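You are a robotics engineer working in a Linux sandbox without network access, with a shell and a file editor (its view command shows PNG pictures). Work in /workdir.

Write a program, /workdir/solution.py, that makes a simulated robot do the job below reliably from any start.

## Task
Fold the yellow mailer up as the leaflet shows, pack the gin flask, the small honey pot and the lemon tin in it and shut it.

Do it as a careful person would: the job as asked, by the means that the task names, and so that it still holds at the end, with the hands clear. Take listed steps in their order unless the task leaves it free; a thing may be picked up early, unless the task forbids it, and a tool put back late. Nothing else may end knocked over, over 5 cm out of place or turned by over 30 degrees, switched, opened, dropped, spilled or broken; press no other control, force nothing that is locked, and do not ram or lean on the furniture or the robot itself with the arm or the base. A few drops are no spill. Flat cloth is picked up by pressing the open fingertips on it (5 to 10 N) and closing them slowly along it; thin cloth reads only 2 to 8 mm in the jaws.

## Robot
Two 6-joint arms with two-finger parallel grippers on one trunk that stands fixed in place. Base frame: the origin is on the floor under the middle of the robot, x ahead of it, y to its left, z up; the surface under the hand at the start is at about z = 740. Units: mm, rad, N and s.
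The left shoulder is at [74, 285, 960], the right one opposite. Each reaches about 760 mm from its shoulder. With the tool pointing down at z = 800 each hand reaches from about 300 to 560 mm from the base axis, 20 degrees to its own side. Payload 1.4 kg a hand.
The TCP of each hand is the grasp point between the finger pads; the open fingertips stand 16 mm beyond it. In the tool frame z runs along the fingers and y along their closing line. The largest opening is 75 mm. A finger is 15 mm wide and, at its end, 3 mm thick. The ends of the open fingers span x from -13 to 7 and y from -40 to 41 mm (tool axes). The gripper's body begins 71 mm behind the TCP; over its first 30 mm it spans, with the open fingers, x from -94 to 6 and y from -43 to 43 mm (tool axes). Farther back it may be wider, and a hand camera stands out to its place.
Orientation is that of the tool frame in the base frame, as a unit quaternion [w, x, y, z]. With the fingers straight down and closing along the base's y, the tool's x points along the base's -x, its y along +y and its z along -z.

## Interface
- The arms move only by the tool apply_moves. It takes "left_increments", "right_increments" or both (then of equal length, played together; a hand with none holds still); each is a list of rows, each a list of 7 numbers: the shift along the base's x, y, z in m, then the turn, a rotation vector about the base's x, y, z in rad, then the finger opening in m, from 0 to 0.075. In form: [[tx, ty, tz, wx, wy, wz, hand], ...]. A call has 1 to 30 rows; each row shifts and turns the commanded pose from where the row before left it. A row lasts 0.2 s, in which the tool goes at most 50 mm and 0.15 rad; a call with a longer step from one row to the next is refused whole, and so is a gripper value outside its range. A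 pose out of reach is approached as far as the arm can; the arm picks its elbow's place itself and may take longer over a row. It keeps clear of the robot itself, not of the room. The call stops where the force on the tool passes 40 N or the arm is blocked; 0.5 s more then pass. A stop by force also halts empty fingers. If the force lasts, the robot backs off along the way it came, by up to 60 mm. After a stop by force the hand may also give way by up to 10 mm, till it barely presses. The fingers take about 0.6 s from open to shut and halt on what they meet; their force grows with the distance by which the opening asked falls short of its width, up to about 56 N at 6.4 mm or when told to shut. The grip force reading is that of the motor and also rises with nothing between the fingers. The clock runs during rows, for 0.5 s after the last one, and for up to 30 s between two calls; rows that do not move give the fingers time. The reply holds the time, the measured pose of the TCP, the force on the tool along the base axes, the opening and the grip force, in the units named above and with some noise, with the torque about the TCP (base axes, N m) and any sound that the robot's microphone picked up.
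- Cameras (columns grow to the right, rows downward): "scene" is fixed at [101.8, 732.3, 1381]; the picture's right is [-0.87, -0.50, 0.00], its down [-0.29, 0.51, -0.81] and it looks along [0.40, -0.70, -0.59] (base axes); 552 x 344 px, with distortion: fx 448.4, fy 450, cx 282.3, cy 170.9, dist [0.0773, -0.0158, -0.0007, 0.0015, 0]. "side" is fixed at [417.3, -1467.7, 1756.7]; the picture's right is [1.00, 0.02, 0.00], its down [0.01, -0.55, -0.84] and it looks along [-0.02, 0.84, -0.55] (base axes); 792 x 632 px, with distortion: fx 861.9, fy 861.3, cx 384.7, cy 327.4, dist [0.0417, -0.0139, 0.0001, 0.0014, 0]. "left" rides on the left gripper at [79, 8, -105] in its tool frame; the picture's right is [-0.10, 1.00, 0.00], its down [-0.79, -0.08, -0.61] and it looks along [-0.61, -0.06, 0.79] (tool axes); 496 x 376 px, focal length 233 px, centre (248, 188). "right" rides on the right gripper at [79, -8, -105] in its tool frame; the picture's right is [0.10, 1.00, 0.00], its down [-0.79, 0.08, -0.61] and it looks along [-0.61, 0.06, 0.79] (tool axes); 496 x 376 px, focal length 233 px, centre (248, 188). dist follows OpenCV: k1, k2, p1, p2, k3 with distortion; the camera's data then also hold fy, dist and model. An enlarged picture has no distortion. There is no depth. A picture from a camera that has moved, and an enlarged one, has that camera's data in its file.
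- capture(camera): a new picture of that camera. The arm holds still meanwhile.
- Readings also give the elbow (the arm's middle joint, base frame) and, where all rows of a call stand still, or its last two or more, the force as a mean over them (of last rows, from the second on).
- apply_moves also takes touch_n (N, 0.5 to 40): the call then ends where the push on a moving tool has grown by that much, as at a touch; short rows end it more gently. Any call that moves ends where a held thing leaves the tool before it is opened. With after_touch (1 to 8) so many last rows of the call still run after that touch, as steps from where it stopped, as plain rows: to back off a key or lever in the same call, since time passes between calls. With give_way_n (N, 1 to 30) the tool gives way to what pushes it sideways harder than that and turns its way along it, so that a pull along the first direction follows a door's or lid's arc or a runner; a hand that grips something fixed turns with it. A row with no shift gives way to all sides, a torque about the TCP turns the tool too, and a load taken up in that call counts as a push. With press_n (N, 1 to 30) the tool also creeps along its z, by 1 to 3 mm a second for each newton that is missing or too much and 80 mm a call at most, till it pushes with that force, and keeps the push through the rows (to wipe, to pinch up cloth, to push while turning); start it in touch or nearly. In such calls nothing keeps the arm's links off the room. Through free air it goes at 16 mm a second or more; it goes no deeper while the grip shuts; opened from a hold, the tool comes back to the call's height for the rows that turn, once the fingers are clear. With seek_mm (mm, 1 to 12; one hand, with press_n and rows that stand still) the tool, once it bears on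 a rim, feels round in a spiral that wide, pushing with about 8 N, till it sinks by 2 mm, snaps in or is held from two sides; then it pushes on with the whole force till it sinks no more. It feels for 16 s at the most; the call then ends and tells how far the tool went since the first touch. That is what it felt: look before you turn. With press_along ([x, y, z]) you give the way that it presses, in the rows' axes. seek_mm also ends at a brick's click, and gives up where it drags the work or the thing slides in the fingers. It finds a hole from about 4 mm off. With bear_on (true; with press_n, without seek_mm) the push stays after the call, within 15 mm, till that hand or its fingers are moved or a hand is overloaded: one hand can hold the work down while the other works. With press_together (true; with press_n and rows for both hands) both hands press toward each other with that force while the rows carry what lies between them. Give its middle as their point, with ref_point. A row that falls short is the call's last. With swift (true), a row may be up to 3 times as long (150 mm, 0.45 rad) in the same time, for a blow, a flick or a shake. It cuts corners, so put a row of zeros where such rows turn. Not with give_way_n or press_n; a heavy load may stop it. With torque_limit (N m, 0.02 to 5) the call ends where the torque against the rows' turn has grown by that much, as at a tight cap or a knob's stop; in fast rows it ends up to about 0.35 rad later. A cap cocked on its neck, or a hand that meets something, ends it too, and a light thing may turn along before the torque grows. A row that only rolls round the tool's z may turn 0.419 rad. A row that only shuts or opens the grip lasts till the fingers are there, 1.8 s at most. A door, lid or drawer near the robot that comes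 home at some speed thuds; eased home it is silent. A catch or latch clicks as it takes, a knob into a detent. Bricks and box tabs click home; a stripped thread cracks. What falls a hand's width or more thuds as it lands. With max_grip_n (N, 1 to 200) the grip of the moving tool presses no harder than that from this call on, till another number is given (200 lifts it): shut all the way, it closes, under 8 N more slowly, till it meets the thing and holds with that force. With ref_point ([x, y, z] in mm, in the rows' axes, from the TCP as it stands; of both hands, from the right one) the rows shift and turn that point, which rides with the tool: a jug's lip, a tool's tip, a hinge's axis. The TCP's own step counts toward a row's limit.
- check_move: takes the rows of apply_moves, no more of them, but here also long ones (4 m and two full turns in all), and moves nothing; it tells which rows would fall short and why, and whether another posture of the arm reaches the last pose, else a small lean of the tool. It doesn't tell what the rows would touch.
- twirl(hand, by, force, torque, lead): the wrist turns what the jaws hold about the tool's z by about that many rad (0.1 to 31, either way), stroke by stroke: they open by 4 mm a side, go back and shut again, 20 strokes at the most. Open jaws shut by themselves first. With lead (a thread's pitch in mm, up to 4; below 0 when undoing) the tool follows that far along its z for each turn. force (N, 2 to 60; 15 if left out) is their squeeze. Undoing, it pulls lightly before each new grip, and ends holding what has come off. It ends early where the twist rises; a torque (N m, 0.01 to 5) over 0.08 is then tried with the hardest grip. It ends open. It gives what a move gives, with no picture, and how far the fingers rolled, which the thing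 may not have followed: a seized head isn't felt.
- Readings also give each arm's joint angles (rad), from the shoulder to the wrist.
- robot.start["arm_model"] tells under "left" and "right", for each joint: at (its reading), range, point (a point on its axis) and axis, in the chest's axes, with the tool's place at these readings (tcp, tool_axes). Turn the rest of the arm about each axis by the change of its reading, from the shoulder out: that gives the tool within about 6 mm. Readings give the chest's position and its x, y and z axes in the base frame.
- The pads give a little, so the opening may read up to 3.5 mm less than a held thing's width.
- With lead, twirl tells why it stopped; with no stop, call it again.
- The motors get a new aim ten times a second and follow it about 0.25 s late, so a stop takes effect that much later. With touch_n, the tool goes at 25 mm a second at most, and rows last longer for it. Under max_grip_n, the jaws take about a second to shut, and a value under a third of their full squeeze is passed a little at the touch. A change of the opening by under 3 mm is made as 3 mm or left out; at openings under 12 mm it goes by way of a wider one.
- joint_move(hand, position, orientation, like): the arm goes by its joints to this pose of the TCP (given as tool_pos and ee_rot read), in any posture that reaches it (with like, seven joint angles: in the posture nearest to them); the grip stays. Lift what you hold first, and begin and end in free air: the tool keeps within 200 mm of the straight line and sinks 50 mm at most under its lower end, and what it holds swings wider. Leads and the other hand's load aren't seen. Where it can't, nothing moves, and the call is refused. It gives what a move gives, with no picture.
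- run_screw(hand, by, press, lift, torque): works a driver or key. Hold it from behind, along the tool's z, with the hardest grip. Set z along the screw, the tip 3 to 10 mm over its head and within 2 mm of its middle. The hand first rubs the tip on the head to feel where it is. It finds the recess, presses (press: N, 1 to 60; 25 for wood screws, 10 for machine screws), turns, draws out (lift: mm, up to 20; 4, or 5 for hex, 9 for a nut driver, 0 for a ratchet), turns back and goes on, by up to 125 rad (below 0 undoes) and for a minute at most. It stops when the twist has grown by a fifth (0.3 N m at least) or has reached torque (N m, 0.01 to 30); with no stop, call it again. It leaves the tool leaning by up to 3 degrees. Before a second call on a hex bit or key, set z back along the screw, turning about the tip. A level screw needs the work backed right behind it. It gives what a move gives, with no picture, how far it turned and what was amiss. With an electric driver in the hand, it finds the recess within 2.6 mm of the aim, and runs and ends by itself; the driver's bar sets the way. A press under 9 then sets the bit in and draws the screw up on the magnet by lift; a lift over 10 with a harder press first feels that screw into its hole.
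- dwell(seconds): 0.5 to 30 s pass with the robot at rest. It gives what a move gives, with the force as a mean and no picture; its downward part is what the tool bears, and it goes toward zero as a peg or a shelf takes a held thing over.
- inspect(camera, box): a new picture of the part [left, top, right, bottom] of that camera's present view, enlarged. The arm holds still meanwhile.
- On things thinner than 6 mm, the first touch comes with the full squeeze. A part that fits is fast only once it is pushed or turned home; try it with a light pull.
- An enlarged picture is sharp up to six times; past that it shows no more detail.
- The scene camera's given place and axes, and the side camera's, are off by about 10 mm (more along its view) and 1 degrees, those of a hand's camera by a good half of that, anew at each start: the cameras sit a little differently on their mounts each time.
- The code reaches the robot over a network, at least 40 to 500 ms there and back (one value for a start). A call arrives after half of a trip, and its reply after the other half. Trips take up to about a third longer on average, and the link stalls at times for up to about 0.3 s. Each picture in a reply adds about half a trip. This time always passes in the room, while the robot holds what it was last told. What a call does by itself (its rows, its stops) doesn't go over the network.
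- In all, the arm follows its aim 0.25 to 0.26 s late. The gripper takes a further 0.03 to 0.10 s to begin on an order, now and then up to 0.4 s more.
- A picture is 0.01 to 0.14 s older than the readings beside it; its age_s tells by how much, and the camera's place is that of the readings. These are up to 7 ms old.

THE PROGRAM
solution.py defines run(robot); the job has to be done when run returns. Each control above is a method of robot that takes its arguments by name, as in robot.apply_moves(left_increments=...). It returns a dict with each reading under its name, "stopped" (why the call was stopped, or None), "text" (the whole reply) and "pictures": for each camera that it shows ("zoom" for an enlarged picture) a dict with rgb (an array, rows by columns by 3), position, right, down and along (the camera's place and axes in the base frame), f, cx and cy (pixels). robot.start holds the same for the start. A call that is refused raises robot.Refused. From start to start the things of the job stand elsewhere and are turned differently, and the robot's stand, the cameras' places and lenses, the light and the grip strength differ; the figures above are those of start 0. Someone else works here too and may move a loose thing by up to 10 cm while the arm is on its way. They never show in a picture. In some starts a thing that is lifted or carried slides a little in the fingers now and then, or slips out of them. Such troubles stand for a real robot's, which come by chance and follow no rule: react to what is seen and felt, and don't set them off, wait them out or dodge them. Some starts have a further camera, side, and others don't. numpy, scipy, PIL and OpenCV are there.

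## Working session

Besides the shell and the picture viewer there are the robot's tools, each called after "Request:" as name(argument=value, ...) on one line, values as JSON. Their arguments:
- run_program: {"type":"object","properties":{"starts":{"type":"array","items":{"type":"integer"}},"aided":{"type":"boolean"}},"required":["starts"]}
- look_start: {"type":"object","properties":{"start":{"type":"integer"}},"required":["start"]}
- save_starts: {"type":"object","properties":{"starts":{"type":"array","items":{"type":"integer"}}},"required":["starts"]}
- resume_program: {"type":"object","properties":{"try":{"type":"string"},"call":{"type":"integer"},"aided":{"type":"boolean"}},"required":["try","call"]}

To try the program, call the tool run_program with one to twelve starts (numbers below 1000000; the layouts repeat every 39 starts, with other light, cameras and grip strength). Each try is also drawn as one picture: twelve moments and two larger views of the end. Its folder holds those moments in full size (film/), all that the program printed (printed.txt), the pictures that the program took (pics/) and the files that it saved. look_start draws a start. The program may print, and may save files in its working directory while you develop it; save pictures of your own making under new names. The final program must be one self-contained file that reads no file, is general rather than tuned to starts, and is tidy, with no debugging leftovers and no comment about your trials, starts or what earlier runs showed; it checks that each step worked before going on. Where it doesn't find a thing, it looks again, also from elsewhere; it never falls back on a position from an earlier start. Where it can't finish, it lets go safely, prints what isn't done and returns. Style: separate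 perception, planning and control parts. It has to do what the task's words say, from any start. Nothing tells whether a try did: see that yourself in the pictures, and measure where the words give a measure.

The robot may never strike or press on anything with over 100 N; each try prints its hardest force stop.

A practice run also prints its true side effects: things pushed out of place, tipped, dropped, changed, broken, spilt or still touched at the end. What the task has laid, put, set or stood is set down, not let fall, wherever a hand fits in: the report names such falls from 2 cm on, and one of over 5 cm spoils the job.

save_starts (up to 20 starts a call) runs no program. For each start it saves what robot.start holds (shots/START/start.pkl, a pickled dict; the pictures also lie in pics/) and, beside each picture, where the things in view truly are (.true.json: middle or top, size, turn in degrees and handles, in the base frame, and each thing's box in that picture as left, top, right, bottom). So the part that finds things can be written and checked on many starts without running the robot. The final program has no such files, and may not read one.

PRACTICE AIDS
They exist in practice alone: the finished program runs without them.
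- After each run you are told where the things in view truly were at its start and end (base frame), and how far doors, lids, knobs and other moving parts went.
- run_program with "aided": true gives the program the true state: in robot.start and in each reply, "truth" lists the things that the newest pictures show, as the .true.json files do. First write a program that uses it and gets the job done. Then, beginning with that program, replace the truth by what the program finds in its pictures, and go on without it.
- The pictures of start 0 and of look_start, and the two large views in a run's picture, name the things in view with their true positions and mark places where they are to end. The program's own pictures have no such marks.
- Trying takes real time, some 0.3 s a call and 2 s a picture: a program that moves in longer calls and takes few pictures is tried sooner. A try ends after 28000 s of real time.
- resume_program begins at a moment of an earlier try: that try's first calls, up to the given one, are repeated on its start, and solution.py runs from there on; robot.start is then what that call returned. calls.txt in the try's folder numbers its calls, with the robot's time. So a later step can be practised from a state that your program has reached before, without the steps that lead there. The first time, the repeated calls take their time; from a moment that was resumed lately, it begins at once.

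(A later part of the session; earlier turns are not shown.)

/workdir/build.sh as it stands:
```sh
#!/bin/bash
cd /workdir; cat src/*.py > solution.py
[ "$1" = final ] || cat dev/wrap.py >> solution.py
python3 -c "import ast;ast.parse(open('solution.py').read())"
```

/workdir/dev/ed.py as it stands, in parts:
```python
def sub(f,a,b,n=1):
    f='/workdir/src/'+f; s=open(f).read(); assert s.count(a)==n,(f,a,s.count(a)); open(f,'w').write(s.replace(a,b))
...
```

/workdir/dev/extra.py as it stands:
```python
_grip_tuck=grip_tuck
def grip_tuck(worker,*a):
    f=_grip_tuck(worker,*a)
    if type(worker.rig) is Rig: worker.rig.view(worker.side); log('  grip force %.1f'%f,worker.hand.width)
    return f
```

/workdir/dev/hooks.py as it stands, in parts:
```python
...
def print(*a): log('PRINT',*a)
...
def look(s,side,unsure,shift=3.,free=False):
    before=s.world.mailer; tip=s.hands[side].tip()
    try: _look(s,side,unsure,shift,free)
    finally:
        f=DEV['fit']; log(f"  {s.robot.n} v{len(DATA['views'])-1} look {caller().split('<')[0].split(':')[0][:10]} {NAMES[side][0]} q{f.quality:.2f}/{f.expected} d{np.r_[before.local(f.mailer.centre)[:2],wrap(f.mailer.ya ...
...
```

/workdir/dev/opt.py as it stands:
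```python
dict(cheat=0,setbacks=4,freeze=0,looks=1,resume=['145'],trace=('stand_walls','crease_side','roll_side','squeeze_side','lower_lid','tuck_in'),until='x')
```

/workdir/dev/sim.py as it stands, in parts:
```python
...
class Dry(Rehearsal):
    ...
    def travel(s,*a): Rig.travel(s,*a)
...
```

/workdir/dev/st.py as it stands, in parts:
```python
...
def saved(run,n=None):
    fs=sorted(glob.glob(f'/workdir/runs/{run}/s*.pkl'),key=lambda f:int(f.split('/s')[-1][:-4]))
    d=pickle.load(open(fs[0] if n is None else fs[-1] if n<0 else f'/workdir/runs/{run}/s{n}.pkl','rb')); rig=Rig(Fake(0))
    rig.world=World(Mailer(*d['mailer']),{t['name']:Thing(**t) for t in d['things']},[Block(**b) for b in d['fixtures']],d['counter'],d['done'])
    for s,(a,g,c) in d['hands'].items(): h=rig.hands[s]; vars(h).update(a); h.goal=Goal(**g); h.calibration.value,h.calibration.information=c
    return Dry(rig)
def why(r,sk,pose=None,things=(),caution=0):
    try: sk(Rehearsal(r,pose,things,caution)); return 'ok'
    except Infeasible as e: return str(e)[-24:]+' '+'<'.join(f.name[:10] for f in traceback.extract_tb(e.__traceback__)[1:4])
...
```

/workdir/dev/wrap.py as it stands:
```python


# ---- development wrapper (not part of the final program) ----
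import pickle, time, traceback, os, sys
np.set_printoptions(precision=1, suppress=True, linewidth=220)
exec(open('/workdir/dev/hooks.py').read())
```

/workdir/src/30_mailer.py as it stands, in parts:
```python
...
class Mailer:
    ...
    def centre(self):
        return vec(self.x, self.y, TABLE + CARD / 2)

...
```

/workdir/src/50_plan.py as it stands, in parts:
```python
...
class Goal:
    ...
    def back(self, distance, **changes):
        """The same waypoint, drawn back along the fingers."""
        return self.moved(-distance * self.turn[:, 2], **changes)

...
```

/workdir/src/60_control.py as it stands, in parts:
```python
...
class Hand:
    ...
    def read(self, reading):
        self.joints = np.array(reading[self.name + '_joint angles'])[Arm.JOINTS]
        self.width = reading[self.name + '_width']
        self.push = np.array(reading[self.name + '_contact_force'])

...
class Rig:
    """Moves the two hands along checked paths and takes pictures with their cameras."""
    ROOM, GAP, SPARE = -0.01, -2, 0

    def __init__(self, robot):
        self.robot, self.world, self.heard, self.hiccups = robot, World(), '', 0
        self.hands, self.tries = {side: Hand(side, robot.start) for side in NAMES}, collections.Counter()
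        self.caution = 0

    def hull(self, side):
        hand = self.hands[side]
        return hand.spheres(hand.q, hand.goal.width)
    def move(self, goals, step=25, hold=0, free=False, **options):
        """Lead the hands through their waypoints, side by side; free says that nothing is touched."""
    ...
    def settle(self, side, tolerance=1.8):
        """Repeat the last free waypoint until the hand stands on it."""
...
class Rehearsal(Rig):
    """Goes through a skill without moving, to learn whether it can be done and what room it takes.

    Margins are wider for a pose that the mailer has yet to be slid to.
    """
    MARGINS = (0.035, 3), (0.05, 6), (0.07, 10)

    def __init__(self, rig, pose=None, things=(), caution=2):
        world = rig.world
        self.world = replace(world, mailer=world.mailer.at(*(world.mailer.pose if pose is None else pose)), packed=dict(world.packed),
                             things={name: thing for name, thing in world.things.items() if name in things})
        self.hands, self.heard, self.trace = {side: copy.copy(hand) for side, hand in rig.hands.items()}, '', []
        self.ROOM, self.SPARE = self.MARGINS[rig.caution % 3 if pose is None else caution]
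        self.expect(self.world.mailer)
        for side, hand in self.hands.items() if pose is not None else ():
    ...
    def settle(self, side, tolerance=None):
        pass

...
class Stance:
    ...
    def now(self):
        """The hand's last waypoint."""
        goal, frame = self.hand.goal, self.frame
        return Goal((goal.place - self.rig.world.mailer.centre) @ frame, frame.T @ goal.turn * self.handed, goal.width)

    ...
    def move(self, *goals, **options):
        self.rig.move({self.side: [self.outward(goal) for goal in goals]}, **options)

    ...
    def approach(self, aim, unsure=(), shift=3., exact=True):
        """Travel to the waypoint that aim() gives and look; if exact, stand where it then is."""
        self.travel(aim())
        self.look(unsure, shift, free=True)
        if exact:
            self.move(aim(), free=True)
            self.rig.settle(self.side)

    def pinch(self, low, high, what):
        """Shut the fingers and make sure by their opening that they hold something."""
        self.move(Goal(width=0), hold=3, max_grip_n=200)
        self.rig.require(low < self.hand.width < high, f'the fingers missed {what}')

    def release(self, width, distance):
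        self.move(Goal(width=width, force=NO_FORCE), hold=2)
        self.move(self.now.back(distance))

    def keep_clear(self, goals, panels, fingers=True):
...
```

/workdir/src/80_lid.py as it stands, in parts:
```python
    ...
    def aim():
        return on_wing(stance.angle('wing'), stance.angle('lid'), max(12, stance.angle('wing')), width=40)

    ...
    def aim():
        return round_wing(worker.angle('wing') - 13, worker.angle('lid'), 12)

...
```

```bash
cd /workdir && cat src/50_plan.py
```

```text
# ======================================================================================
# Planning: what stands where, and free ways between
# ======================================================================================

@dataclass
class World:
    """All that is known about the counter."""
    mailer: Mailer = None
    things: dict = field(default_factory=dict)
    fixtures: list = field(default_factory=list)
    counter: tuple = (150., 900., -700., 700.)
    packed: dict = field(default_factory=dict)
    slipped: dict = field(default_factory=dict)

    def unpacked(self):
        return [name for name in SIZES if name not in self.packed]

    def on_counter(self, points, margin):
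        front, back, right, left = self.counter
        x, y = points[..., 0], points[..., 1]
        return (x > front + margin) & (x < back - margin) & (y > right + margin) & (y < left - margin)

    def solids(self, mailer=True, but=None):
        blocks = self.fixtures + [thing.block() for name, thing in self.things.items() if name != but]
        return blocks + (self.mailer.blocks() if mailer and self.mailer else [])


def clearance(centres, radii, blocks):
    """For each set of spheres, the gap to the nearest block."""
    if not blocks:
        return np.full(centres.shape[:-2], 1e3)
    turns = np.array([block.turn for block in blocks], 'f4')
    origins = np.array([block.centre @ block.turn for block in blocks], 'f4').ravel()
    halves = np.array([block.half for block in blocks], 'f4').ravel()
    local = centres.reshape(-1, 3).astype('f4') @ np.hstack(turns) - origins
    outside = np.maximum(np.abs(local) - halves, 0).reshape(*centres.shape[:-1], -1, 3)
    return (np.sqrt(np.einsum('...i,...i', outside, outside).min(-1)) - radii).min(-1)


def arm_gap(a, b):
    """The gap between the hulls of the two arms, less what the robot keeps free round the wrists."""
    radii = RADII + 11 * (HULL[:, 0] > 0)
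    squares = (a * a).sum(-1)[..., :, None] + (b * b).sum(-1)[..., None, :] - 2 * a @ np.swapaxes(b, -1, -2)
    return (np.sqrt(np.maximum(squares, 0)) - radii[:, None] - radii).min((-1, -2))


def body_gap(arm, q):
    """At these joint readings, the hand's gap to the zones round trunk and shoulder that the robot keeps it out of."""
    place, turn = arm.pose(q)
    centres, radii = place[..., None, :] + arm.guard[:, :3] @ np.swapaxes(turn, -1, -2), arm.guard[:, 3]
    column = (norm(centres[..., :2] - arm.foot[:2]) - radii).min(-1) - 88
    return np.minimum(column, clearance(centres, radii, [GUARDED]) - 5)


def counter_gap(centres):
    """How far all of a hand but its fingers is above the counter."""
    return (centres[..., ~FINGER, 2] - RADII[~FINGER]).min(-1) - TABLE - 2


class Router:
    """Finds a way for one arm, straight in its joints or over a few stops, that touches nothing."""
    MARGIN = 14
    LEVERS = vec(420, 450, 350, 230, 190, 90)
    LOW, HIGH = Arm.LOW + vec(0.05, 0.05, 0.45, 0.05, 0.25, 0.05), Arm.HIGH - vec(0.05, 0.05, 0.05, 0.05, 0.25, 0.05)

    def __init__(self, arm, offsets, width, blocks, other, load=None):
        self.arm, self.offsets, self.width, self.blocks, self.other, self.load = arm, offsets, width, blocks, other, load
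        self.ends = self.tight = None

    def gaps(self, q):
        centres = self.arm.spheres(q, self.width)
        gap = np.minimum(clearance(centres, RADII, self.blocks), (centres[..., 2] - RADII).min(-1) - TABLE)
        if self.load:
            carried = self.load.spheres(*self.arm.pose(q))
            gap = np.minimum(gap, clearance(carried[..., :3], carried[..., 3], self.blocks))
            gap = np.minimum(gap, (carried[..., 2] - carried[..., 3]).min(-1) - TABLE)
        return np.minimum(gap, np.minimum(body_gap(self.arm, q - self.offsets), arm_gap(centres, self.other) - 8) + 6)

    def line(self, a, b):
        count = int(np.abs(b - a) @ self.LEVERS / 26) + 1
        return a + (b - a) * np.linspace(0, 1, count + 1)[:, None]

    def reach(self, a, b):
        """How far the arm gets on the line from a to b; the margin is waived near the ends of the route."""
        q = self.line(a, b)
        away = norm(self.arm.pose(q)[0][:, None] - self.ends)
        free = self.gaps(q) >= np.minimum(self.MARGIN, (self.tight - 2 + 0.2 * away).min(1))
        return b if free.all() else q[max(free.argmin() - 1, 0)]

    def route(self, start, end):
        """The stops, as joint angles, on a way from start to end; or None."""
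        ends = np.array([start, end])
        (self.ends, turns), self.tight = self.arm.pose(ends), self.gaps(ends)
        if self.reach(start, end) is end:
            return [end]
        trees = [[start]], [[end]]
        for tree, place, turn in zip(trees, self.ends, turns):
            shifts = [h * Z - d * turn[:, 2] for d, h in ((0, 50), (0, 130), (60, 0), (60, 70), (120, 0))]
            stops, room = self.arm.solve(place + np.array(shifts), np.array([turn] * len(shifts)))
            tree += [tree[0] + [self.reach(tree[0][0], stop)] for stop in stops[room > 0.02]]
        pairs = sorted(itertools.product(*trees), key=lambda pair: self.length(pair[0] + pair[1][::-1]))
        stops = next((a + b[::-1] for a, b in pairs[:20] if self.reach(a[-1], b[-1]) is b[-1]), None) or self.search(trees)
        return stops and self.shorten(stops)[1:]

    def length(self, stops):
        return norm(np.diff(stops, axis=0) * self.LEVERS).sum()

    def search(self, trees):
        """Grow branches from both ends until they meet."""
        def nearest(tree, q):
            return tree[int(norm((vec(*(branch[-1] for branch in tree)) - q) * self.LEVERS).argmin())]

        random = np.random.default_rng(0)
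        for k in range(900):
            tree, other = trees[k % 2], trees[1 - k % 2]
            aim = np.clip(tree[random.integers(len(tree))][-1] + 0.3 * random.normal(size=6), self.LOW, self.HIGH)
            branch = nearest(tree, aim)
            tree.append(branch + [self.reach(branch[-1], aim)])
            meeting = nearest(other, tree[-1][-1])
            if self.reach(tree[-1][-1], meeting[-1]) is meeting[-1]:
                return (tree[-1] + meeting[::-1])[::1 - 2 * (k % 2)]
        return None

    def shorten(self, stops):
        """Pull each stop toward its neighbours as far as the way stays free, or leave it out."""
        for _ in range(3):
            kept = stops[:1]
            for stop, after in zip(stops[1:-1], stops[2:]):
                if self.reach(kept[-1], after) is not after:
                    pulled = (stop + share * ((kept[-1] + after) / 2 - stop) for share in (0.5, 0.2))
                    kept.append(next((q for q in pulled if self.reach(kept[-1], q) is q and self.reach(q, after) is after), stop))
            stops = kept + stops[-1:]
        return stops


def viewpoints(arm, target, turns, distances):
    """Hand poses whose camera sees the target in the free upper part of its picture."""
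    turns = np.array([turn for turn in turns for _ in distances])
    reach = np.tile(distances, len(turns) // len(distances))[:, None]
    places = target - reach * (turns @ unit(vec(-0.4, 0, 1))) - turns @ arm.camera[0]
    return places, turns

def attitudes(side, yaw, pitch):
    """Hand orientations to look from, those nearest to the given one first."""
    triples = itertools.product((0, 30, -30, 50, 70, 90, -60), (10, 25, 40, -10), (0, 25, -25))
    triples = sorted(triples, key=lambda t: abs(t[0] - yaw) + 1.5 * abs(t[1] - pitch) + 1.5 * abs(t[2]))
    return [tool(side * yaw, pitch, side * roll) for yaw, pitch, roll in triples]


# ======================================================================================
# Planning: where to lay the mailer and the things
# ======================================================================================

def pose_gap(a, b):
    """How far apart two poses of the mailer are, roughly in mm at its rim."""
    return norm(a[..., :2] - b[..., :2]) + 3 * np.abs(wrap(a[..., 2] - b[..., 2]))


def pose_line(a, b):
    """Poses that lead from a to b."""
    change = np.r_[b[:2] - a[:2], wrap(b[2] - a[2])]
    return a + change * np.linspace(0, 1, int(pose_gap(a, b) / 22) + 2)[1:, None]


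def placed(points, poses):
    """Points of the mailer's frame, at each of these poses."""
    return points @ np.swapaxes(about(Z, poses[:, 2]), 1, 2) + (poses * [1, 1, 0] + (TABLE + CARD / 2) * Z)[:, None]


def pose_room(world, poses):
    """The room that the mailer, folded as it is, has at each pose: to the fixtures and on the counter."""
    corners = np.vstack([np.vstack([o, (o + np.roll(o, 1, 0)) / 2]) for o in world.mailer.at(0, 0, 0).outlines()])
    rim = placed(corners - (TABLE + CARD / 2) * Z, poses)
    support = placed(PANELS['base'][3], poses)[..., 0].min(1) - world.counter[0] + 25
    return np.minimum(clearance(rim, 0, world.fixtures + [TRUNK]), support)


def poses_near(world, wanted, spacing):
    """The poses at which the mailer has room, those nearest to the wanted one first."""
    spans = (-60, 101, 20), (-200, 121, 25), (-40, 41, 10)
    offsets = np.array(list(itertools.product(*(np.arange(low, high, step * spacing) for low, high, step in spans))), float)
    poses = wanted + offsets
    poses = poses[np.argsort(pose_gap(poses, wanted) + 0.5 * np.abs(offsets[:, 0]))]
    for chunk in np.array_split(poses, len(poses) // 64):
        yield from chunk[pose_room(world, chunk) > 14 * spacing]


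def slides(world, target):
    """Ways to slide the mailer to a pose without meeting a fixture, as arrays of poses; the shortest first."""
    start = world.mailer.pose
    least = min(6, pose_room(world, start[None])[0] - 1)
    middle = pose_line(start, target)
    middle = middle[len(middle) // 2]
    stops = [middle + offset for offset in itertools.product(range(-120, 81, 40), range(-160, 161, 40), (-30, 0, 30))]
    stops += [np.r_[start[:2], target[2]], np.r_[target[:2], start[2]]]
    stops.sort(key=lambda stop: pose_gap(start, stop) + pose_gap(stop, target))
    for legs in [[target]] + [[stop, target] for stop in stops]:
        poses = np.vstack([pose_line(a, b) for a, b in zip([start] + legs, legs)])
        if pose_room(world, poses).min() >= least:
            yield poses


def grasp_of(thing, yaw, pitch):
    """The hand round a thing; for the flask, yaw counts from the way its cap points."""
    flask = thing.name == 'flask'
    middle = thing.foot + about(Z, thing.yaw) @ vec(-7 * flask, 0, thing.size[2] / 2 + 1)
    return Goal(middle, tool(yaw + thing.yaw * flask, pitch), min(OPEN, thing.size[1] + 24), at=-6 * Z)


def grips_of(name, side, pitches):
    yaws = (0, 180) if name == 'flask' else side * vec(15, 45, -15, 75, -45, 105)
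    return [(yaw, pitch) for pitch in pitches for yaw in yaws]


class Load:
    """A held thing: where it was taken from, and how it sits in the hand that took it at this pose."""

    def __init__(self, thing, place, turn):
        self.thing, self.turn, self.foot = thing, turn, (thing.foot - place) @ turn * [1, 0, 1]
        counts, inner = np.ceil(thing.size / 20).astype(int), thing.size / 2 - 9
        points = np.array(list(itertools.product(*map(np.linspace, -inner, inner, counts + 1))))
        if thing.name != 'flask':
            points[:, :2] *= np.minimum(inner[0] / np.maximum(norm(points[:, :2]), 1), 1)[:, None]
        block = thing.block()
        self.points = self.foot + (points @ block.turn.T + block.centre - thing.foot) @ turn

    def spheres(self, place, turn):
        return np.insert(place[..., None, :] + self.points @ np.swapaxes(turn, -1, -2), 3, 9, -1)


def room_for(thing, swept):
    """The gap between a thing and some spheres."""
    return (thing.block().distance(swept[:, :3]) - swept[:, 3]).min(initial=1e3)


def parking_places(world, thing, swept, busy):
    """Free places for a thing, clear of the swept spheres and best well away from the busy point."""
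    spots = np.array([(x, y, TABLE) for x in range(230, 600, 25) for y in range(-550, 551, 25)], float)
    spots = spots[world.on_counter(spots, 30 + thing.size[0] / 2)]
    radius = norm(thing.size[:2]) / 2
    spots = spots[clearance(spots[:, None] + 15 * Z, radius, world.solids(but=thing.name)) > 35]
    cost = norm(spots - thing.foot) + np.abs(spots[:, 0] - 380) + 4 * np.maximum(370 - norm(spots[:, :2] - busy), 0)
    for spot in spots[np.argsort(cost)]:
        if (norm(swept[:, :2] - spot[:2]) - swept[:, 3]).min(initial=1e3) > radius + 20:
            yield spot


# ======================================================================================
# Planning: hand poses on the mailer, in its frame and for its right end
# ======================================================================================

@dataclass
class Goal:
    """A waypoint of a hand; what is left out stays. at is the point of the hand that goes to place."""
    place: np.ndarray = None
    turn: np.ndarray = None
    width: float = None
    force: np.ndarray = None
    at: np.ndarray = None

    def __post_init__(self):
        for name in ('place', 'force', 'at'):
            if getattr(self, name) is not None:
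                setattr(self, name, np.asarray(getattr(self, name), float))

    def after(self, last):
        """This waypoint in full, for the point between the fingertips."""
        turn = last.turn if self.turn is None else self.turn
        place = last.place if self.place is None else self.place - (0 if self.at is None else turn @ self.at)
        return Goal(place, turn, last.width if self.width is None else self.width,
                    last.force if self.force is None else self.force)

    def moved(self, shift, **changes):
        return replace(self, place=self.place + shift, **changes)

    def back(self, distance, **changes):
        """The same waypoint, drawn back along the fingers."""
        return self.moved(-distance * self.turn[:, 2], **changes)

    def swung(self, point, axis, degrees, **changes):
        turn = about(axis, degrees)
        return replace(self, place=point + turn @ (self.place - point), turn=turn @ self.turn, **changes)


NO_FORCE = np.zeros(3)


def resting(side):
    return Goal((320, -300 * side, 950), tool(0, 10), OPEN, NO_FORCE)


def facing(yaw=0, pitch=0, roll=0):
    """As tool, for a hand that faces the lid."""
    return tool(yaw + 90, pitch, roll)


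def leaning(pitch, roll):
    return about(Y, roll) @ facing(0, pitch)


def on_panel(name, angles, point, along, camera, **rest):
    """Fingertips at a point of a panel's flat coordinates, with the fingers and the camera in its plane."""
    turn, origin = folded(name, angles)
    return Goal(origin + turn @ vec(*point), turn @ axes(vec(*along, 0), vec(*camera, 0)), **rest)


def outside_of(name, angles, point, gap=CARD / 2):
    """A point just off a panel's outer face, and the direction that folds the panel further."""
    turn, origin = folded(name, angles)
    return origin + turn @ vec(*point, -gap), turn[:, 2]


def round_crease(crease, y, angle, radius, inward=0., onward=0., gap=0., **rest):
    """A fingertip on an arc about a crease along y, pushing toward the crease and along the arc."""
    out, ahead = vec(cos(angle), 0, sin(angle)), vec(-sin(angle), 0, cos(angle))
    return Goal(vec(crease, y, 0) + radius * out - gap * ahead, force=onward * ahead - inward * out, **rest)


def on_ear(wall, rise, fold, pitch, along=26, up=24):
    """A pinch on the upright ear of the front (-1) or back (1) wall, which has risen by some degrees."""
    place = (90 + up * cos(fold), wall * (54 + along * cos(rise) - up * sin(rise)), along * sin(rise) + up * cos(rise))
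    return Goal(place, facing(0, pitch), 30, at=-2 * Z)


def on_front_wall(rise, x, slant, width=None):
    """A pinch on the front wall's free edge, with the hand slanted toward the wall's end."""
    return on_panel('front', {'front': rise}, (x, -96, 0), (-sin(slant), cos(slant)), (1, 0), width=width)


def on_inner_wall(outer, top, inner, radius, gap=CARD / 2):
    return outside_of('innerR', {'outerR': outer, 'topR': top, 'innerR': inner}, (158.2 + radius, 0), gap)


def outer_tip_at(place, roll, width, **rest):
    """The outer finger's lowest corner at a place beside the middle of a side wall."""
    return Goal(np.asarray(place) - 4 * Y, leaning(35, roll), width, at=(5, -width / 2, 0), **rest)


def astride_wall(outer, inner, **rest):
    """The outer fingertip at one place and the inner one at another."""
    span = inner - np.asarray(outer)
    return outer_tip_at(outer, bearing(-span[0], span[2]), norm(span), **rest)



def on_wing(fold, lid=0, twist=None, at=(100, 176), slant=62, **rest):
    """A pinch on a wing, from above and outside; twist is the fold that the hand is turned for, if another."""
    def pinch(angle):
        return on_panel('wingR', {'back': 90, 'lid': lid, 'wingR': angle}, (*at, 0),
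                        (-sin(slant), -cos(slant)), (cos(slant), -sin(slant)), **rest)

    return replace(pinch(fold), turn=pinch(fold if twist is None else twist).turn)


def round_flap(fold, radius):
    """A fingertip's place on the outer face of a flap of the lid: beyond its crease, and ahead of the lid."""
    return max(-28, radius * cos(fold) + CARD / 2 * sin(fold)), radius * sin(fold) - CARD / 2 * cos(fold) + 3 * max(0, -cos(fold))


def round_wing(fold, lid, behind, **rest):
    """One fingertip on the outer face of a folding wing, and the other so far behind the lid."""
    beyond, ahead = round_flap(fold, 34)
    return on_panel('lid', {'back': 90, 'lid': lid}, (82 + beyond, 172, (ahead - behind) / 2),
                    (-sin(66), -cos(66)), (cos(66), -sin(66)), width=ahead + behind, **rest)


def on_tuck(fold, lid, twist=None, **rest):
    """A pinch on the tuck flap, as on_wing."""
    def pinch(angle):
        return on_panel('tuck', {'back': 90, 'lid': lid, 'tuck': angle}, (38, 248, 0),
                        (-cos(70), -sin(70)), (sin(70), -cos(70)), **rest)

    return replace(pinch(fold), turn=pinch(fold if twist is None else twist).turn)


def behind_lid(lid, along, gap, slant, tilt, width, **rest):
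    """The rear fingertip just off the lid's outer face; the fingers slant toward its middle and tilt away from its plane."""
    angles = {'back': 90, 'lid': lid}
    attitude = about(X, lid + 90 - tilt) @ axes(vec(-sin(slant), -cos(slant), 0), vec(cos(slant), -sin(slant), 0))
    return Goal(outside_of('lid', angles, (0, along), gap)[0], attitude, width, at=(5, -width / 2, 0), **rest)


def round_tuck(fold, lid, behind, slant, tilt, **rest):
    """One fingertip on the outer face of the folding tuck flap, and the other so far behind the lid."""
    beyond, ahead = round_flap(fold, 39)
    width = (ahead + behind) / cos(tilt)
    return behind_lid(lid, 216.7 + beyond - width * sin(tilt), behind, slant, tilt, width, **rest)


def hold_tuck(lid, slant, tilt, **rest):
    """The tuck flap folded well past square, between a fingertip and the lid."""
    return behind_lid(lid, 200 - 36.4 * sin(tilt), CARD / 2, slant, tilt, 36.4, **rest)


def on_lid(lid, gap=CARD / 2, weight=0., x=30):
    """Shut fingers on the lid near its front edge, bearing down on it."""
    place, _ = outside_of('lid', {'back': 90, 'lid': lid}, (x, 192), gap + 3 * cos(lid))
    return Goal(place, facing(90, 35), 0, -weight * Z, 4 * X)
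```

```bash
cd /workdir && cat > /tmp/t1.py <<'E'
import sys; sys.argv=sys.argv[:1]
exec(open('/workdir/dev/st.py').read())
for name,n,side in (('145_start191',720,-1),('145_start181',None,1)):
    if n is None:
        n=sorted(int(f.split('/s')[-1][:-4]) for f in glob.glob(f'/workdir/runs/{name}/s*.pkl'))[-3]
    r=saved(name,n); print(name,n,r.world.mailer.pose,r.world.counter,[(b.name,b.centre.round(),b.half.round()) for b in r.world.fixtures])
    p=r.world.mailer.pose
    for d in ((0,0,0),(3,-2,1.6),(6,0,0),(-6,0,0),(0,6,0),(0,-6,0),(0,0,3),(0,0,-3),(-15,0,0),(-30,0,0),(-45,0,0)):
        print(d,[why(r,partial(shut_lid,side=s,slant=sl,tilt=t),p+d) for s,sl,t in ((side,42,7),(side,35,14),(-side,42,7))])
E
OMP_NUM_THREADS=1 python3 /tmp/t1.py 2>&1 | cut -c1-330
```

```text
145_start191 720 [392.6  -2.8 -86.6] (np.float64(150.0), np.float64(695.0), np.float64(-651.0), np.float64(501.0)) [('wall', array([795.,   0., 740.]), array([ 100., 1000.,  600.])), ('wall', array([ 695.,    0., 1130.]), array([  92., 1000.,  300.])), ('leaflet', array([621., 295., 832.]), array([ 70., 210., 165.]))]
(0, 0, 0) ['ok', 'e left hand cannot reach shut_lid<grip_tuck<approach', ' right hand cannot reach shut_lid<grip_tuck<approach']
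(3, -2, 1.6) ['ok', 'e left hand cannot reach shut_lid<grip_tuck<approach', ' right hand cannot reach shut_lid<grip_tuck<approach']
(6, 0, 0) ['he left hand has no room shut_lid<grip_tuck<approach', 'e left hand cannot reach shut_lid<grip_tuck<approach', ' right hand cannot reach shut_lid<grip_tuck<approach']
(-6, 0, 0) ['e right hand has no room shut_lid<pinch_wing<approach', 'e right hand has no room shut_lid<pinch_wing<approach', 'he left hand has no room shut_lid<pinch_wing<approach']
(0, 6, 0) ['ok', 'e left hand cannot reach shut_lid<grip_tuck<approach', ' right hand cannot reach shut_lid<grip_tuck<approach']
(0, -6, 0) ['ok', 'e left hand cannot reach shut_lid<grip_tuck<approach', ' right hand cannot reach shut_lid<grip_tuck<approach']
(0, 0, 3) ['e right hand has no room shut_lid<pinch_wing<approach', 'e right hand has no room shut_lid<pinch_wing<approach', 'he left hand has no room shut_lid<pinch_wing<approach']
(0, 0, -3) ['he left hand has no room shut_lid<grip_tuck<approach', 'e left hand cannot reach shut_lid<grip_tuck<approach', 'e right hand has no room shut_lid<grip_tuck<approach']
(-15, 0, 0) ['e right hand has no room shut_lid<pinch_wing<approach', 'e right hand has no room shut_lid<pinch_wing<approach', 'he left hand has no room shut_lid<pinch_wing<approach']
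(-30, 0, 0) ['he left hand has no room shut_lid<pinch_wing<approach', 'he left hand has no room shut_lid<pinch_wing<approach', 'he left hand has no room shut_lid<pinch_wing<approach']
(-45, 0, 0) ['he left hand has no room shut_lid<pinch_wing<approach', 'he left hand has no room shut_lid<pinch_wing<approach', 'he left hand has no room shut_lid<pinch_wing<approach']
145_start181 647 [399.7 -57.  -88.2] (np.float64(150.0), np.float64(695.0), np.float64(-639.0), np.float64(495.0)) [('wall', array([795.,   0., 740.]), array([ 100., 1000.,  600.])), ('wall', array([ 695.,    0., 1130.]), array([  92., 1000.,  300.])), ('leaflet', array([594., 268., 832.]), array([ 70., 210., 165.]))]
(0, 0, 0) [' right hand cannot reach shut_lid<grip_tuck<approach', ' right hand cannot reach shut_lid<grip_tuck<approach', 'e left hand cannot reach shut_lid<grip_tuck<approach']
(3, -2, 1.6) [' right hand cannot reach shut_lid<grip_tuck<approach', ' right hand cannot reach shut_lid<grip_tuck<approach', 'e left hand cannot reach shut_lid<grip_tuck<approach']
(6, 0, 0) [' right hand cannot reach shut_lid<grip_tuck<approach', ' right hand cannot reach shut_lid<grip_tuck<approach', 'e left hand cannot reach shut_lid<grip_tuck<approach']
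(-6, 0, 0) ['e right hand has no room shut_lid<grip_tuck<approach', ' right hand cannot reach shut_lid<grip_tuck<approach', 'e left hand cannot reach shut_lid<grip_tuck<approach']
(0, 6, 0) [' right hand cannot reach shut_lid<grip_tuck<approach', ' right hand cannot reach shut_lid<grip_tuck<approach', 'e left hand cannot reach shut_lid<grip_tuck<approach']
(0, -6, 0) [' right hand cannot reach shut_lid<grip_tuck<approach', ' right hand cannot reach shut_lid<grip_tuck<approach', 'e left hand cannot reach shut_lid<grip_tuck<approach']
(0, 0, 3) [' right hand cannot reach shut_lid<grip_tuck<approach', ' right hand cannot reach shut_lid<grip_tuck<approach', 'ok']
(0, 0, -3) ['e right hand has no room shut_lid<grip_tuck<approach', ' right hand cannot reach shut_lid<grip_tuck<approach', 'e left hand cannot reach shut_lid<grip_tuck<approach']
(-15, 0, 0) ['he left hand has no room shut_lid<pinch_wing<approach', 'he left hand has no room shut_lid<pinch_wing<approach', 'e right hand has no room shut_lid<pinch_wing<approach']
(-30, 0, 0) ['he left hand has no room shut_lid<pinch_wing<approach', 'he left hand has no room shut_lid<pinch_wing<approach', 'e right hand has no room shut_lid<pinch_wing<approach']
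(-45, 0, 0) ['e right hand has no room shut_lid<pinch_wing<approach', 'e right hand has no room shut_lid<pinch_wing<approach', 'he left hand has no room shut_lid<pinch_wing<approach']
```

```bash
cd /workdir && cp -r src /tmp/src145 && cat > /tmp/e1.py <<'E'
exec(open('/workdir/dev/ed.py').read())
sub('60_control','''        """Travel to the waypoint that aim() gives and look; if exact, stand where it then is."""
        self.travel(aim())
        self.look(unsure, shift, free=True)
        if exact:
            self.move(aim(), free=True)
            self.rig.settle(self.side)
''','''        """Travel to the waypoint that aim() gives and look; if exact, stand where it then is."""
        self.stand_off(self.travel, aim())
        self.look(unsure, shift, free=True)
        if exact:
            self.stand_off(partial(self.move, free=True), aim())
            self.rig.settle(self.side)

    def stand_off(self, go, goal):
        """Go to a waypoint short of the work; where there is no room for that, stand a little nearer to it."""
        for nearer in self.rig.NEARER[:-1]:
            with contextlib.suppress(Infeasible):
                return go(goal.back(-nearer))
        return go(goal.back(-self.rig.NEARER[-1]))
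''')
sub('60_control','''        self.move(self.now.back(distance))
''','''        self.stand_off(self.move, self.now.back(distance))
''')
sub('60_control','''    ROOM, GAP, SPARE = -0.01, -2, 0
''','''    ROOM, GAP, SPARE, NEARER = -0.01, -2, 0, (0, 8, 14, 20)
''')
sub('60_control','''    MARGINS = (0.035, 3), (0.05, 6), (0.07, 10)
''','''    MARGINS, NEARER = ((0.035, 3), (0.05, 6), (0.07, 10)), (0, 10)
''')
E
cat dev/ed.py; python3 /tmp/e1.py && ./build.sh && OMP_NUM_THREADS=1 python3 /tmp/t1.py 2>&1 | cut -c1-330
```

```text
def sub(f,a,b,n=1):
    f='/workdir/src/'+f; s=open(f).read(); assert s.count(a)==n,(f,a,s.count(a)); open(f,'w').write(s.replace(a,b))
def cut(f,a,b,new):
    f='/workdir/src/'+f; s=open(f).read(); i=s.index(a); j=s.index(b,i) if b else len(s); open(f,'w').write(s[:i]+new+s[j:])Traceback (most recent call last):
  File "/tmp/e1.py", line 2, in <module>
    sub('60_control','''        """Travel to the waypoint that aim() gives and look; if exact, stand where it then is."""
    ~~~^^^^^^^^^^^^^^^^^^^^^^^^^^^^^^^^^^^^^^^^^^^^^^^^^^^^^^^^^^^^^^^^^^^^^^^^^^^^^^^^^^^^^^^^^^^^^^^^^^^^^^^^^^^^^^^^^^
            self.travel(aim())
            ^^^^^^^^^^^^^^^^^^
    ...<16 lines>...
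            return go(goal.back(-self.rig.NEARER[-1]))
            ^^^^^^^^^^^^^^^^^^^^^^^^^^^^^^^^^^^^^^^^^^
    ''')
    ^^^^
  File "<string>", line 2, in sub
FileNotFoundError: [Errno 2] No such file or directory: '/workdir/src/60_control'
```

```bash
cd /workdir && sed -i "s#f='/workdir/src/'+f;#f='/workdir/src/'+f.removesuffix('.py')+'.py';#" dev/ed.py && python3 /tmp/e1.py && ./build.sh && OMP_NUM_THREADS=1 python3 /tmp/t1.py 2>&1 | cut -c1-330; cat dev/hooks.py | head -90
```

```text
145_start191 720 [392.6  -2.8 -86.6] (np.float64(150.0), np.float64(695.0), np.float64(-651.0), np.float64(501.0)) [('wall', array([795.,   0., 740.]), array([ 100., 1000.,  600.])), ('wall', array([ 695.,    0., 1130.]), array([  92., 1000.,  300.])), ('leaflet', array([621., 295., 832.]), array([ 70., 210., 165.]))]
(0, 0, 0) ['ok', 'e left hand cannot reach shut_lid<grip_tuck<approach', ' right hand cannot reach shut_lid<grip_tuck<approach']
(3, -2, 1.6) ['ok', 'e left hand cannot reach shut_lid<grip_tuck<approach', ' right hand cannot reach shut_lid<grip_tuck<approach']
(6, 0, 0) ['he left hand has no room shut_lid<grip_tuck<approach', 'e left hand cannot reach shut_lid<grip_tuck<approach', ' right hand cannot reach shut_lid<grip_tuck<approach']
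(-6, 0, 0) ['ok', 'ok', 'e right hand has no room shut_lid<grip_tuck<approach']
(0, 6, 0) ['ok', 'e left hand cannot reach shut_lid<grip_tuck<approach', ' right hand cannot reach shut_lid<grip_tuck<approach']
(0, -6, 0) ['ok', 'e left hand cannot reach shut_lid<grip_tuck<approach', ' right hand cannot reach shut_lid<grip_tuck<approach']
(0, 0, 3) ['ok', 'xture with its left hand shut_lid<grip_tuck<follow', ' right hand cannot reach shut_lid<grip_tuck<approach']
(0, 0, -3) ['he left hand has no room shut_lid<grip_tuck<approach', 'e left hand cannot reach shut_lid<grip_tuck<approach', 'e right hand has no room shut_lid<grip_tuck<approach']
(-15, 0, 0) ['e right hand has no room shut_lid<pinch_wing<approach', 'e right hand has no room shut_lid<pinch_wing<approach', 'he left hand has no room shut_lid<pinch_wing<approach']
(-30, 0, 0) ['e right hand has no room shut_lid<pinch_wing<approach', 'e right hand has no room shut_lid<pinch_wing<approach', 'he left hand has no room shut_lid<pinch_wing<approach']
(-45, 0, 0) ['he left hand has no room shut_lid<pinch_wing<approach', 'he left hand has no room shut_lid<pinch_wing<approach', 'he left hand has no room shut_lid<pinch_wing<approach']
145_start181 647 [399.7 -57.  -88.2] (np.float64(150.0), np.float64(695.0), np.float64(-639.0), np.float64(495.0)) [('wall', array([795.,   0., 740.]), array([ 100., 1000.,  600.])), ('wall', array([ 695.,    0., 1130.]), array([  92., 1000.,  300.])), ('leaflet', array([594., 268., 832.]), array([ 70., 210., 165.]))]
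(0, 0, 0) ['e right hand has no room shut_lid<grip_tuck<approach', ' right hand cannot reach shut_lid<grip_tuck<approach', 'e left hand cannot reach shut_lid<grip_tuck<approach']
(3, -2, 1.6) [' right hand cannot reach shut_lid<grip_tuck<approach', ' right hand cannot reach shut_lid<grip_tuck<approach', 'e left hand cannot reach shut_lid<grip_tuck<approach']
(6, 0, 0) [' right hand cannot reach shut_lid<grip_tuck<approach', ' right hand cannot reach shut_lid<grip_tuck<approach', 'e left hand cannot reach shut_lid<grip_tuck<approach']
(-6, 0, 0) ['e right hand has no room shut_lid<grip_tuck<approach', ' right hand cannot reach shut_lid<grip_tuck<approach', 'ok']
(0, 6, 0) ['e right hand has no room shut_lid<grip_tuck<approach', ' right hand cannot reach shut_lid<grip_tuck<approach', 'e left hand cannot reach shut_lid<grip_tuck<approach']
(0, -6, 0) ['e right hand has no room shut_lid<grip_tuck<approach', ' right hand cannot reach shut_lid<grip_tuck<approach', 'e left hand cannot reach shut_lid<grip_tuck<approach']
(0, 0, 3) [' right hand cannot reach shut_lid<grip_tuck<approach', ' right hand cannot reach shut_lid<grip_tuck<approach', 'ok']
(0, 0, -3) ['e right hand has no room shut_lid<grip_tuck<approach', ' right hand cannot reach shut_lid<grip_tuck<approach', 'e left hand cannot reach shut_lid<grip_tuck<approach']
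(-15, 0, 0) ['ok', ' right hand cannot reach shut_lid<grip_tuck<approach', 'ok']
(-30, 0, 0) ['he left hand has no room shut_lid<pinch_wing<approach', 'he left hand has no room shut_lid<pinch_wing<approach', 'e right hand has no room shut_lid<pinch_wing<approach']
(-45, 0, 0) ['he left hand has no room shut_lid<pinch_wing<approach', 'he left hand has no room shut_lid<pinch_wing<approach', 'e right hand has no room shut_lid<pinch_wing<approach']
exec(open('/workdir/dev/truth.py').read())
LOG=[None]; DATA={'views':[],'moves':[],'fits':[]}; DEV={'tf':None}
OPT=eval(open('/workdir/dev/opt.py').read())
def log(*a):
    if LOG[0] is None: LOG[0]=open('log.txt','w')
    print_(*a,file=LOG[0],flush=True)
import builtins; print_=builtins.print
def print(*a): log('PRINT',*a)
class Spy:
    def __init__(s,r): s.r=r; s.start=r.start; s.Refused=r.Refused; s.last=r.start; s.n=0; s.truth={}; s.fresh={}; s.note(r.start)
    def note(s,r): s.fresh={t['name']:t for t in r.get('truth',[])}; s.truth.update(s.fresh)
    def __getattr__(s,k):
        def f(**kw):
            s.n+=1; r=getattr(s.r,k)(**kw); s.last=r; s.note(r)
            if r.get('stopped') or 'short by' in r['text']: log(s.n,'STOP',(r['stopped'] or '')[8:75],[l[l.rfind('('):] for l in r['text'].split('\n') if 'short by' in l][:1],caller()); DATA['moves'].append((r['text'],r['left_joint angles'],r['right_joint angles'],r['left_width'],r['right_width']))
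            for l in r['text'].split('\n'):
                if l.startswith('heard'): log(s.n,l)
            return r
        return f
def caller():
    return '<'.join(f'{f.name}:{f.lineno}' for f in traceback.extract_stack()[::-1] if f.name in globals() and f.name not in('caller','run','view','look','log','together','play','_run') and f.name[0]!='<')[:70]
def ab(n): return {'front ear':'fe','back ear':'be','outer':'o','top':'t','inner':'i','wing':'w'}.get(n[:-1],n[:-1])+n[-1]
def truth_now(spy):
    T=spy.truth
    if 'yellow mailer' not in T or DEV['tf'] is None: return None
    M=true_mailer(T); F=spy.fresh; num=0j
    for n,t in F.items():
        if n in SHORT and PANELS[SHORT[n]][0]=='base': num+=complex(t['pivot'][0]-M.x,t['pivot'][1]-M.y)*complex(*PANELS[SHORT[n]][1][:2]).conjugate()
    if abs(num): M.yaw+=0.5*wrap(np.degrees(np.angle(num))-M.yaw)
    p=DEV['tf'](M.centre); return M.at(p[0],p[1],M.yaw+DEV['dy'])
def compare(rig,tol=5):
    T=truth_now(rig.robot); M=rig.world.mailer
    if T is None: return ''
    fresh={SHORT[n] for n in rig.robot.fresh if n in SHORT}
    return 'err%s '%np.r_[T.local(M.centre)[:2],wrap(M.yaw-T.yaw)]+' '.join(f'{ab(n)}={M.angles[n]:.0f}/{T.angles[n]:.0f}' for n in CREASES if n in fresh and abs(M.angles[n]-T.angles[n])>tol)
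def state(rig,names=None):
    T=truth_now(rig.robot)
    if T is None: T=rig.world.mailer
    return ' '.join(f'{ab(n)}={a:.0f}' for n,a in T.angles.items() if (abs(a)>2.5 if names is None else ab(n) in names))
def cheat(rig):
    T=truth_now(rig.robot)
    if T is not None and OPT.get('cheat'):
        rig.world.mailer.angles.update({SHORT[n]:t['now'] for n,t in rig.robot.fresh.items() if n in SHORT})
        if OPT['cheat']>1: rig.world.mailer=rig.world.mailer.at(*T.pose)
_view=Rig.view
def view(s,side,picture=None):
    picture=picture or s.robot.capture(camera=NAMES[side])['pictures'][NAMES[side]]
    v=_view(s,side,picture); T=truth_now(s.robot); M=s.world.mailer
    pic={k:(cv2.imencode('.png',a)[1] if k=='rgb' else a) for k,a in picture.items()}
    DATA['views'].append(dict(side=side,pic=pic,width=v.width,slack=s.hands[side].slack.copy(),other=v.obstacles,T=T and (*T.pose,T.angles),M=M and (*M.pose,dict(M.angles)),
        things={n:(t.x,t.y,t.yaw,t.floor) for n,t in s.world.things.items()},tt={n:(*DEV['tf'](s.robot.truth[t]['centre']),s.robot.truth[t]['yaw']+90+DEV['dy'],s.robot.truth[t].get('tilt')) for n,t in TN.items() if T and t in s.robot.truth},
        cal=s.hands[side].calibration.value.copy(),n=s.robot.n,who=caller())); return v
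Rig.view=view
_Fit=Fit.__init__
def fit_init(s,*a,**k): _Fit(s,*a,**k); DEV['fit']=s
Fit.__init__=fit_init
_look=Rig.look
def look(s,side,unsure,shift=3.,free=False):
    before=s.world.mailer; tip=s.hands[side].tip()
    try: _look(s,side,unsure,shift,free)
    finally:
        f=DEV['fit']; log(f"  {s.robot.n} v{len(DATA['views'])-1} look {caller().split('<')[0].split(':')[0][:10]} {NAMES[side][0]} q{f.quality:.2f}/{f.expected} d{np.r_[before.local(f.mailer.centre)[:2],wrap(f.mailer.yaw-before.yaw)]} tip{(s.hands[side].tip()-tip)@before.turn}",compare(s)) if OPT.get('looks',1) or f.quality<.6 else 0; cheat(s)
Rig.look=look
_play=Rig.play
def play(s,plans,goals,hold,free,options):
    _play(s,plans,goals,hold,free,options); st=[f for f in traceback.extract_stack()[::-1] if f.name in globals() and f.name not in('play','together')]
    DATA.setdefault('cmd',[]).extend((s.robot.n,k,free,h.command.copy(),h.joints.copy(),h.push,s.robot.last[h.name+'_wrist_torque'],h.goal.force,h.goal.place-h.tip(),st[0].name) for k,h in s.hands.items() if k in plans)
    if any(f.name==OPT.get('stop') for f in st): raise Enough
    if (st[0].name in OPT.get('trace',()) or st[0].name=='follow' and st[1].name in OPT.get('trace',())) and not free:
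        M=s.world.mailer; T=truth_now(s.robot) or M; old=DEV.setdefault('ang',{}); ch={n:a for n,a in T.angles.items() if abs(a-old.get(n,0))>=OPT.get('fine',1.5)}; old.update(ch)
        box=np.r_[M.local(T.centre)[:2],wrap(T.yaw-M.yaw)]; mv=norm(box-old.get('box',0))>2
        if mv: old['box']=box
        I=lambda v:','.join('%.0f'%a for a in v)
        log('  .',s.robot.n,st[0].name[:8],*[f"{NAMES[k][0]} {I(M.local(s.hands[k].tip()))} lag {I((s.hands[k].goal.place-s.hands[k].tip())@M.turn)} w{s.hands[k].width:.1f}" for k in plans],'box '+I(box) if mv else '',*[f'{ab(n)}={a:.{int("fine" in OPT)}f}' for n,a in ch.items()])
        if OPT.get('shot')==s.robot.n: pass
Rig.play=play
_calibrate=calibrate
def calibrate(m,views):
    m=_calibrate(m,views); spy=DEV['spy']
    if m and 'yellow mailer' in spy.truth:
        T=true_mailer(spy.truth,True); DEV['frame']=(m.centre,T.centre,m.yaw-T.yaw); frame()
    return m
def frame():
    a,b,dy=DEV['frame']; DEV['dy']=dy; DEV['tf']=lambda p:a+about(Z,dy)@(vec(*p)-b)
def describe(k): return k.func.__name__+' '+' '.join(f'{a[0]}={np.round(b[-1]) if a=="poses" else np.round([b.x,b.y]) if a=="target" else np.round(b) if isinstance(b,(tuple,float)) else b}' for a,b in k.keywords.items())
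def save(rig):
    w=rig.world; d=dict(mailer=(*w.mailer.pose,w.mailer.angles,w.mailer.locked),things=[vars(t) for t in w.things.values()],fixtures=[vars(b) for b in w.fixtures],counter=w.counter,done=w.packed,frame=DEV.get('frame'),truth=rig.robot.truth,
        hands={s:({k:v for k,v in vars(h).items() if k not in('arm','calibration','goal')},vars(h.goal),(h.calibration.value,h.calibration.information)) for s,h in rig.hands.items()},base=DEV.get('base',0))
    pickle.dump(d,open(f's{rig.robot.n}.pkl','wb')); DATA['world']=d
def restore(rig,f):
```

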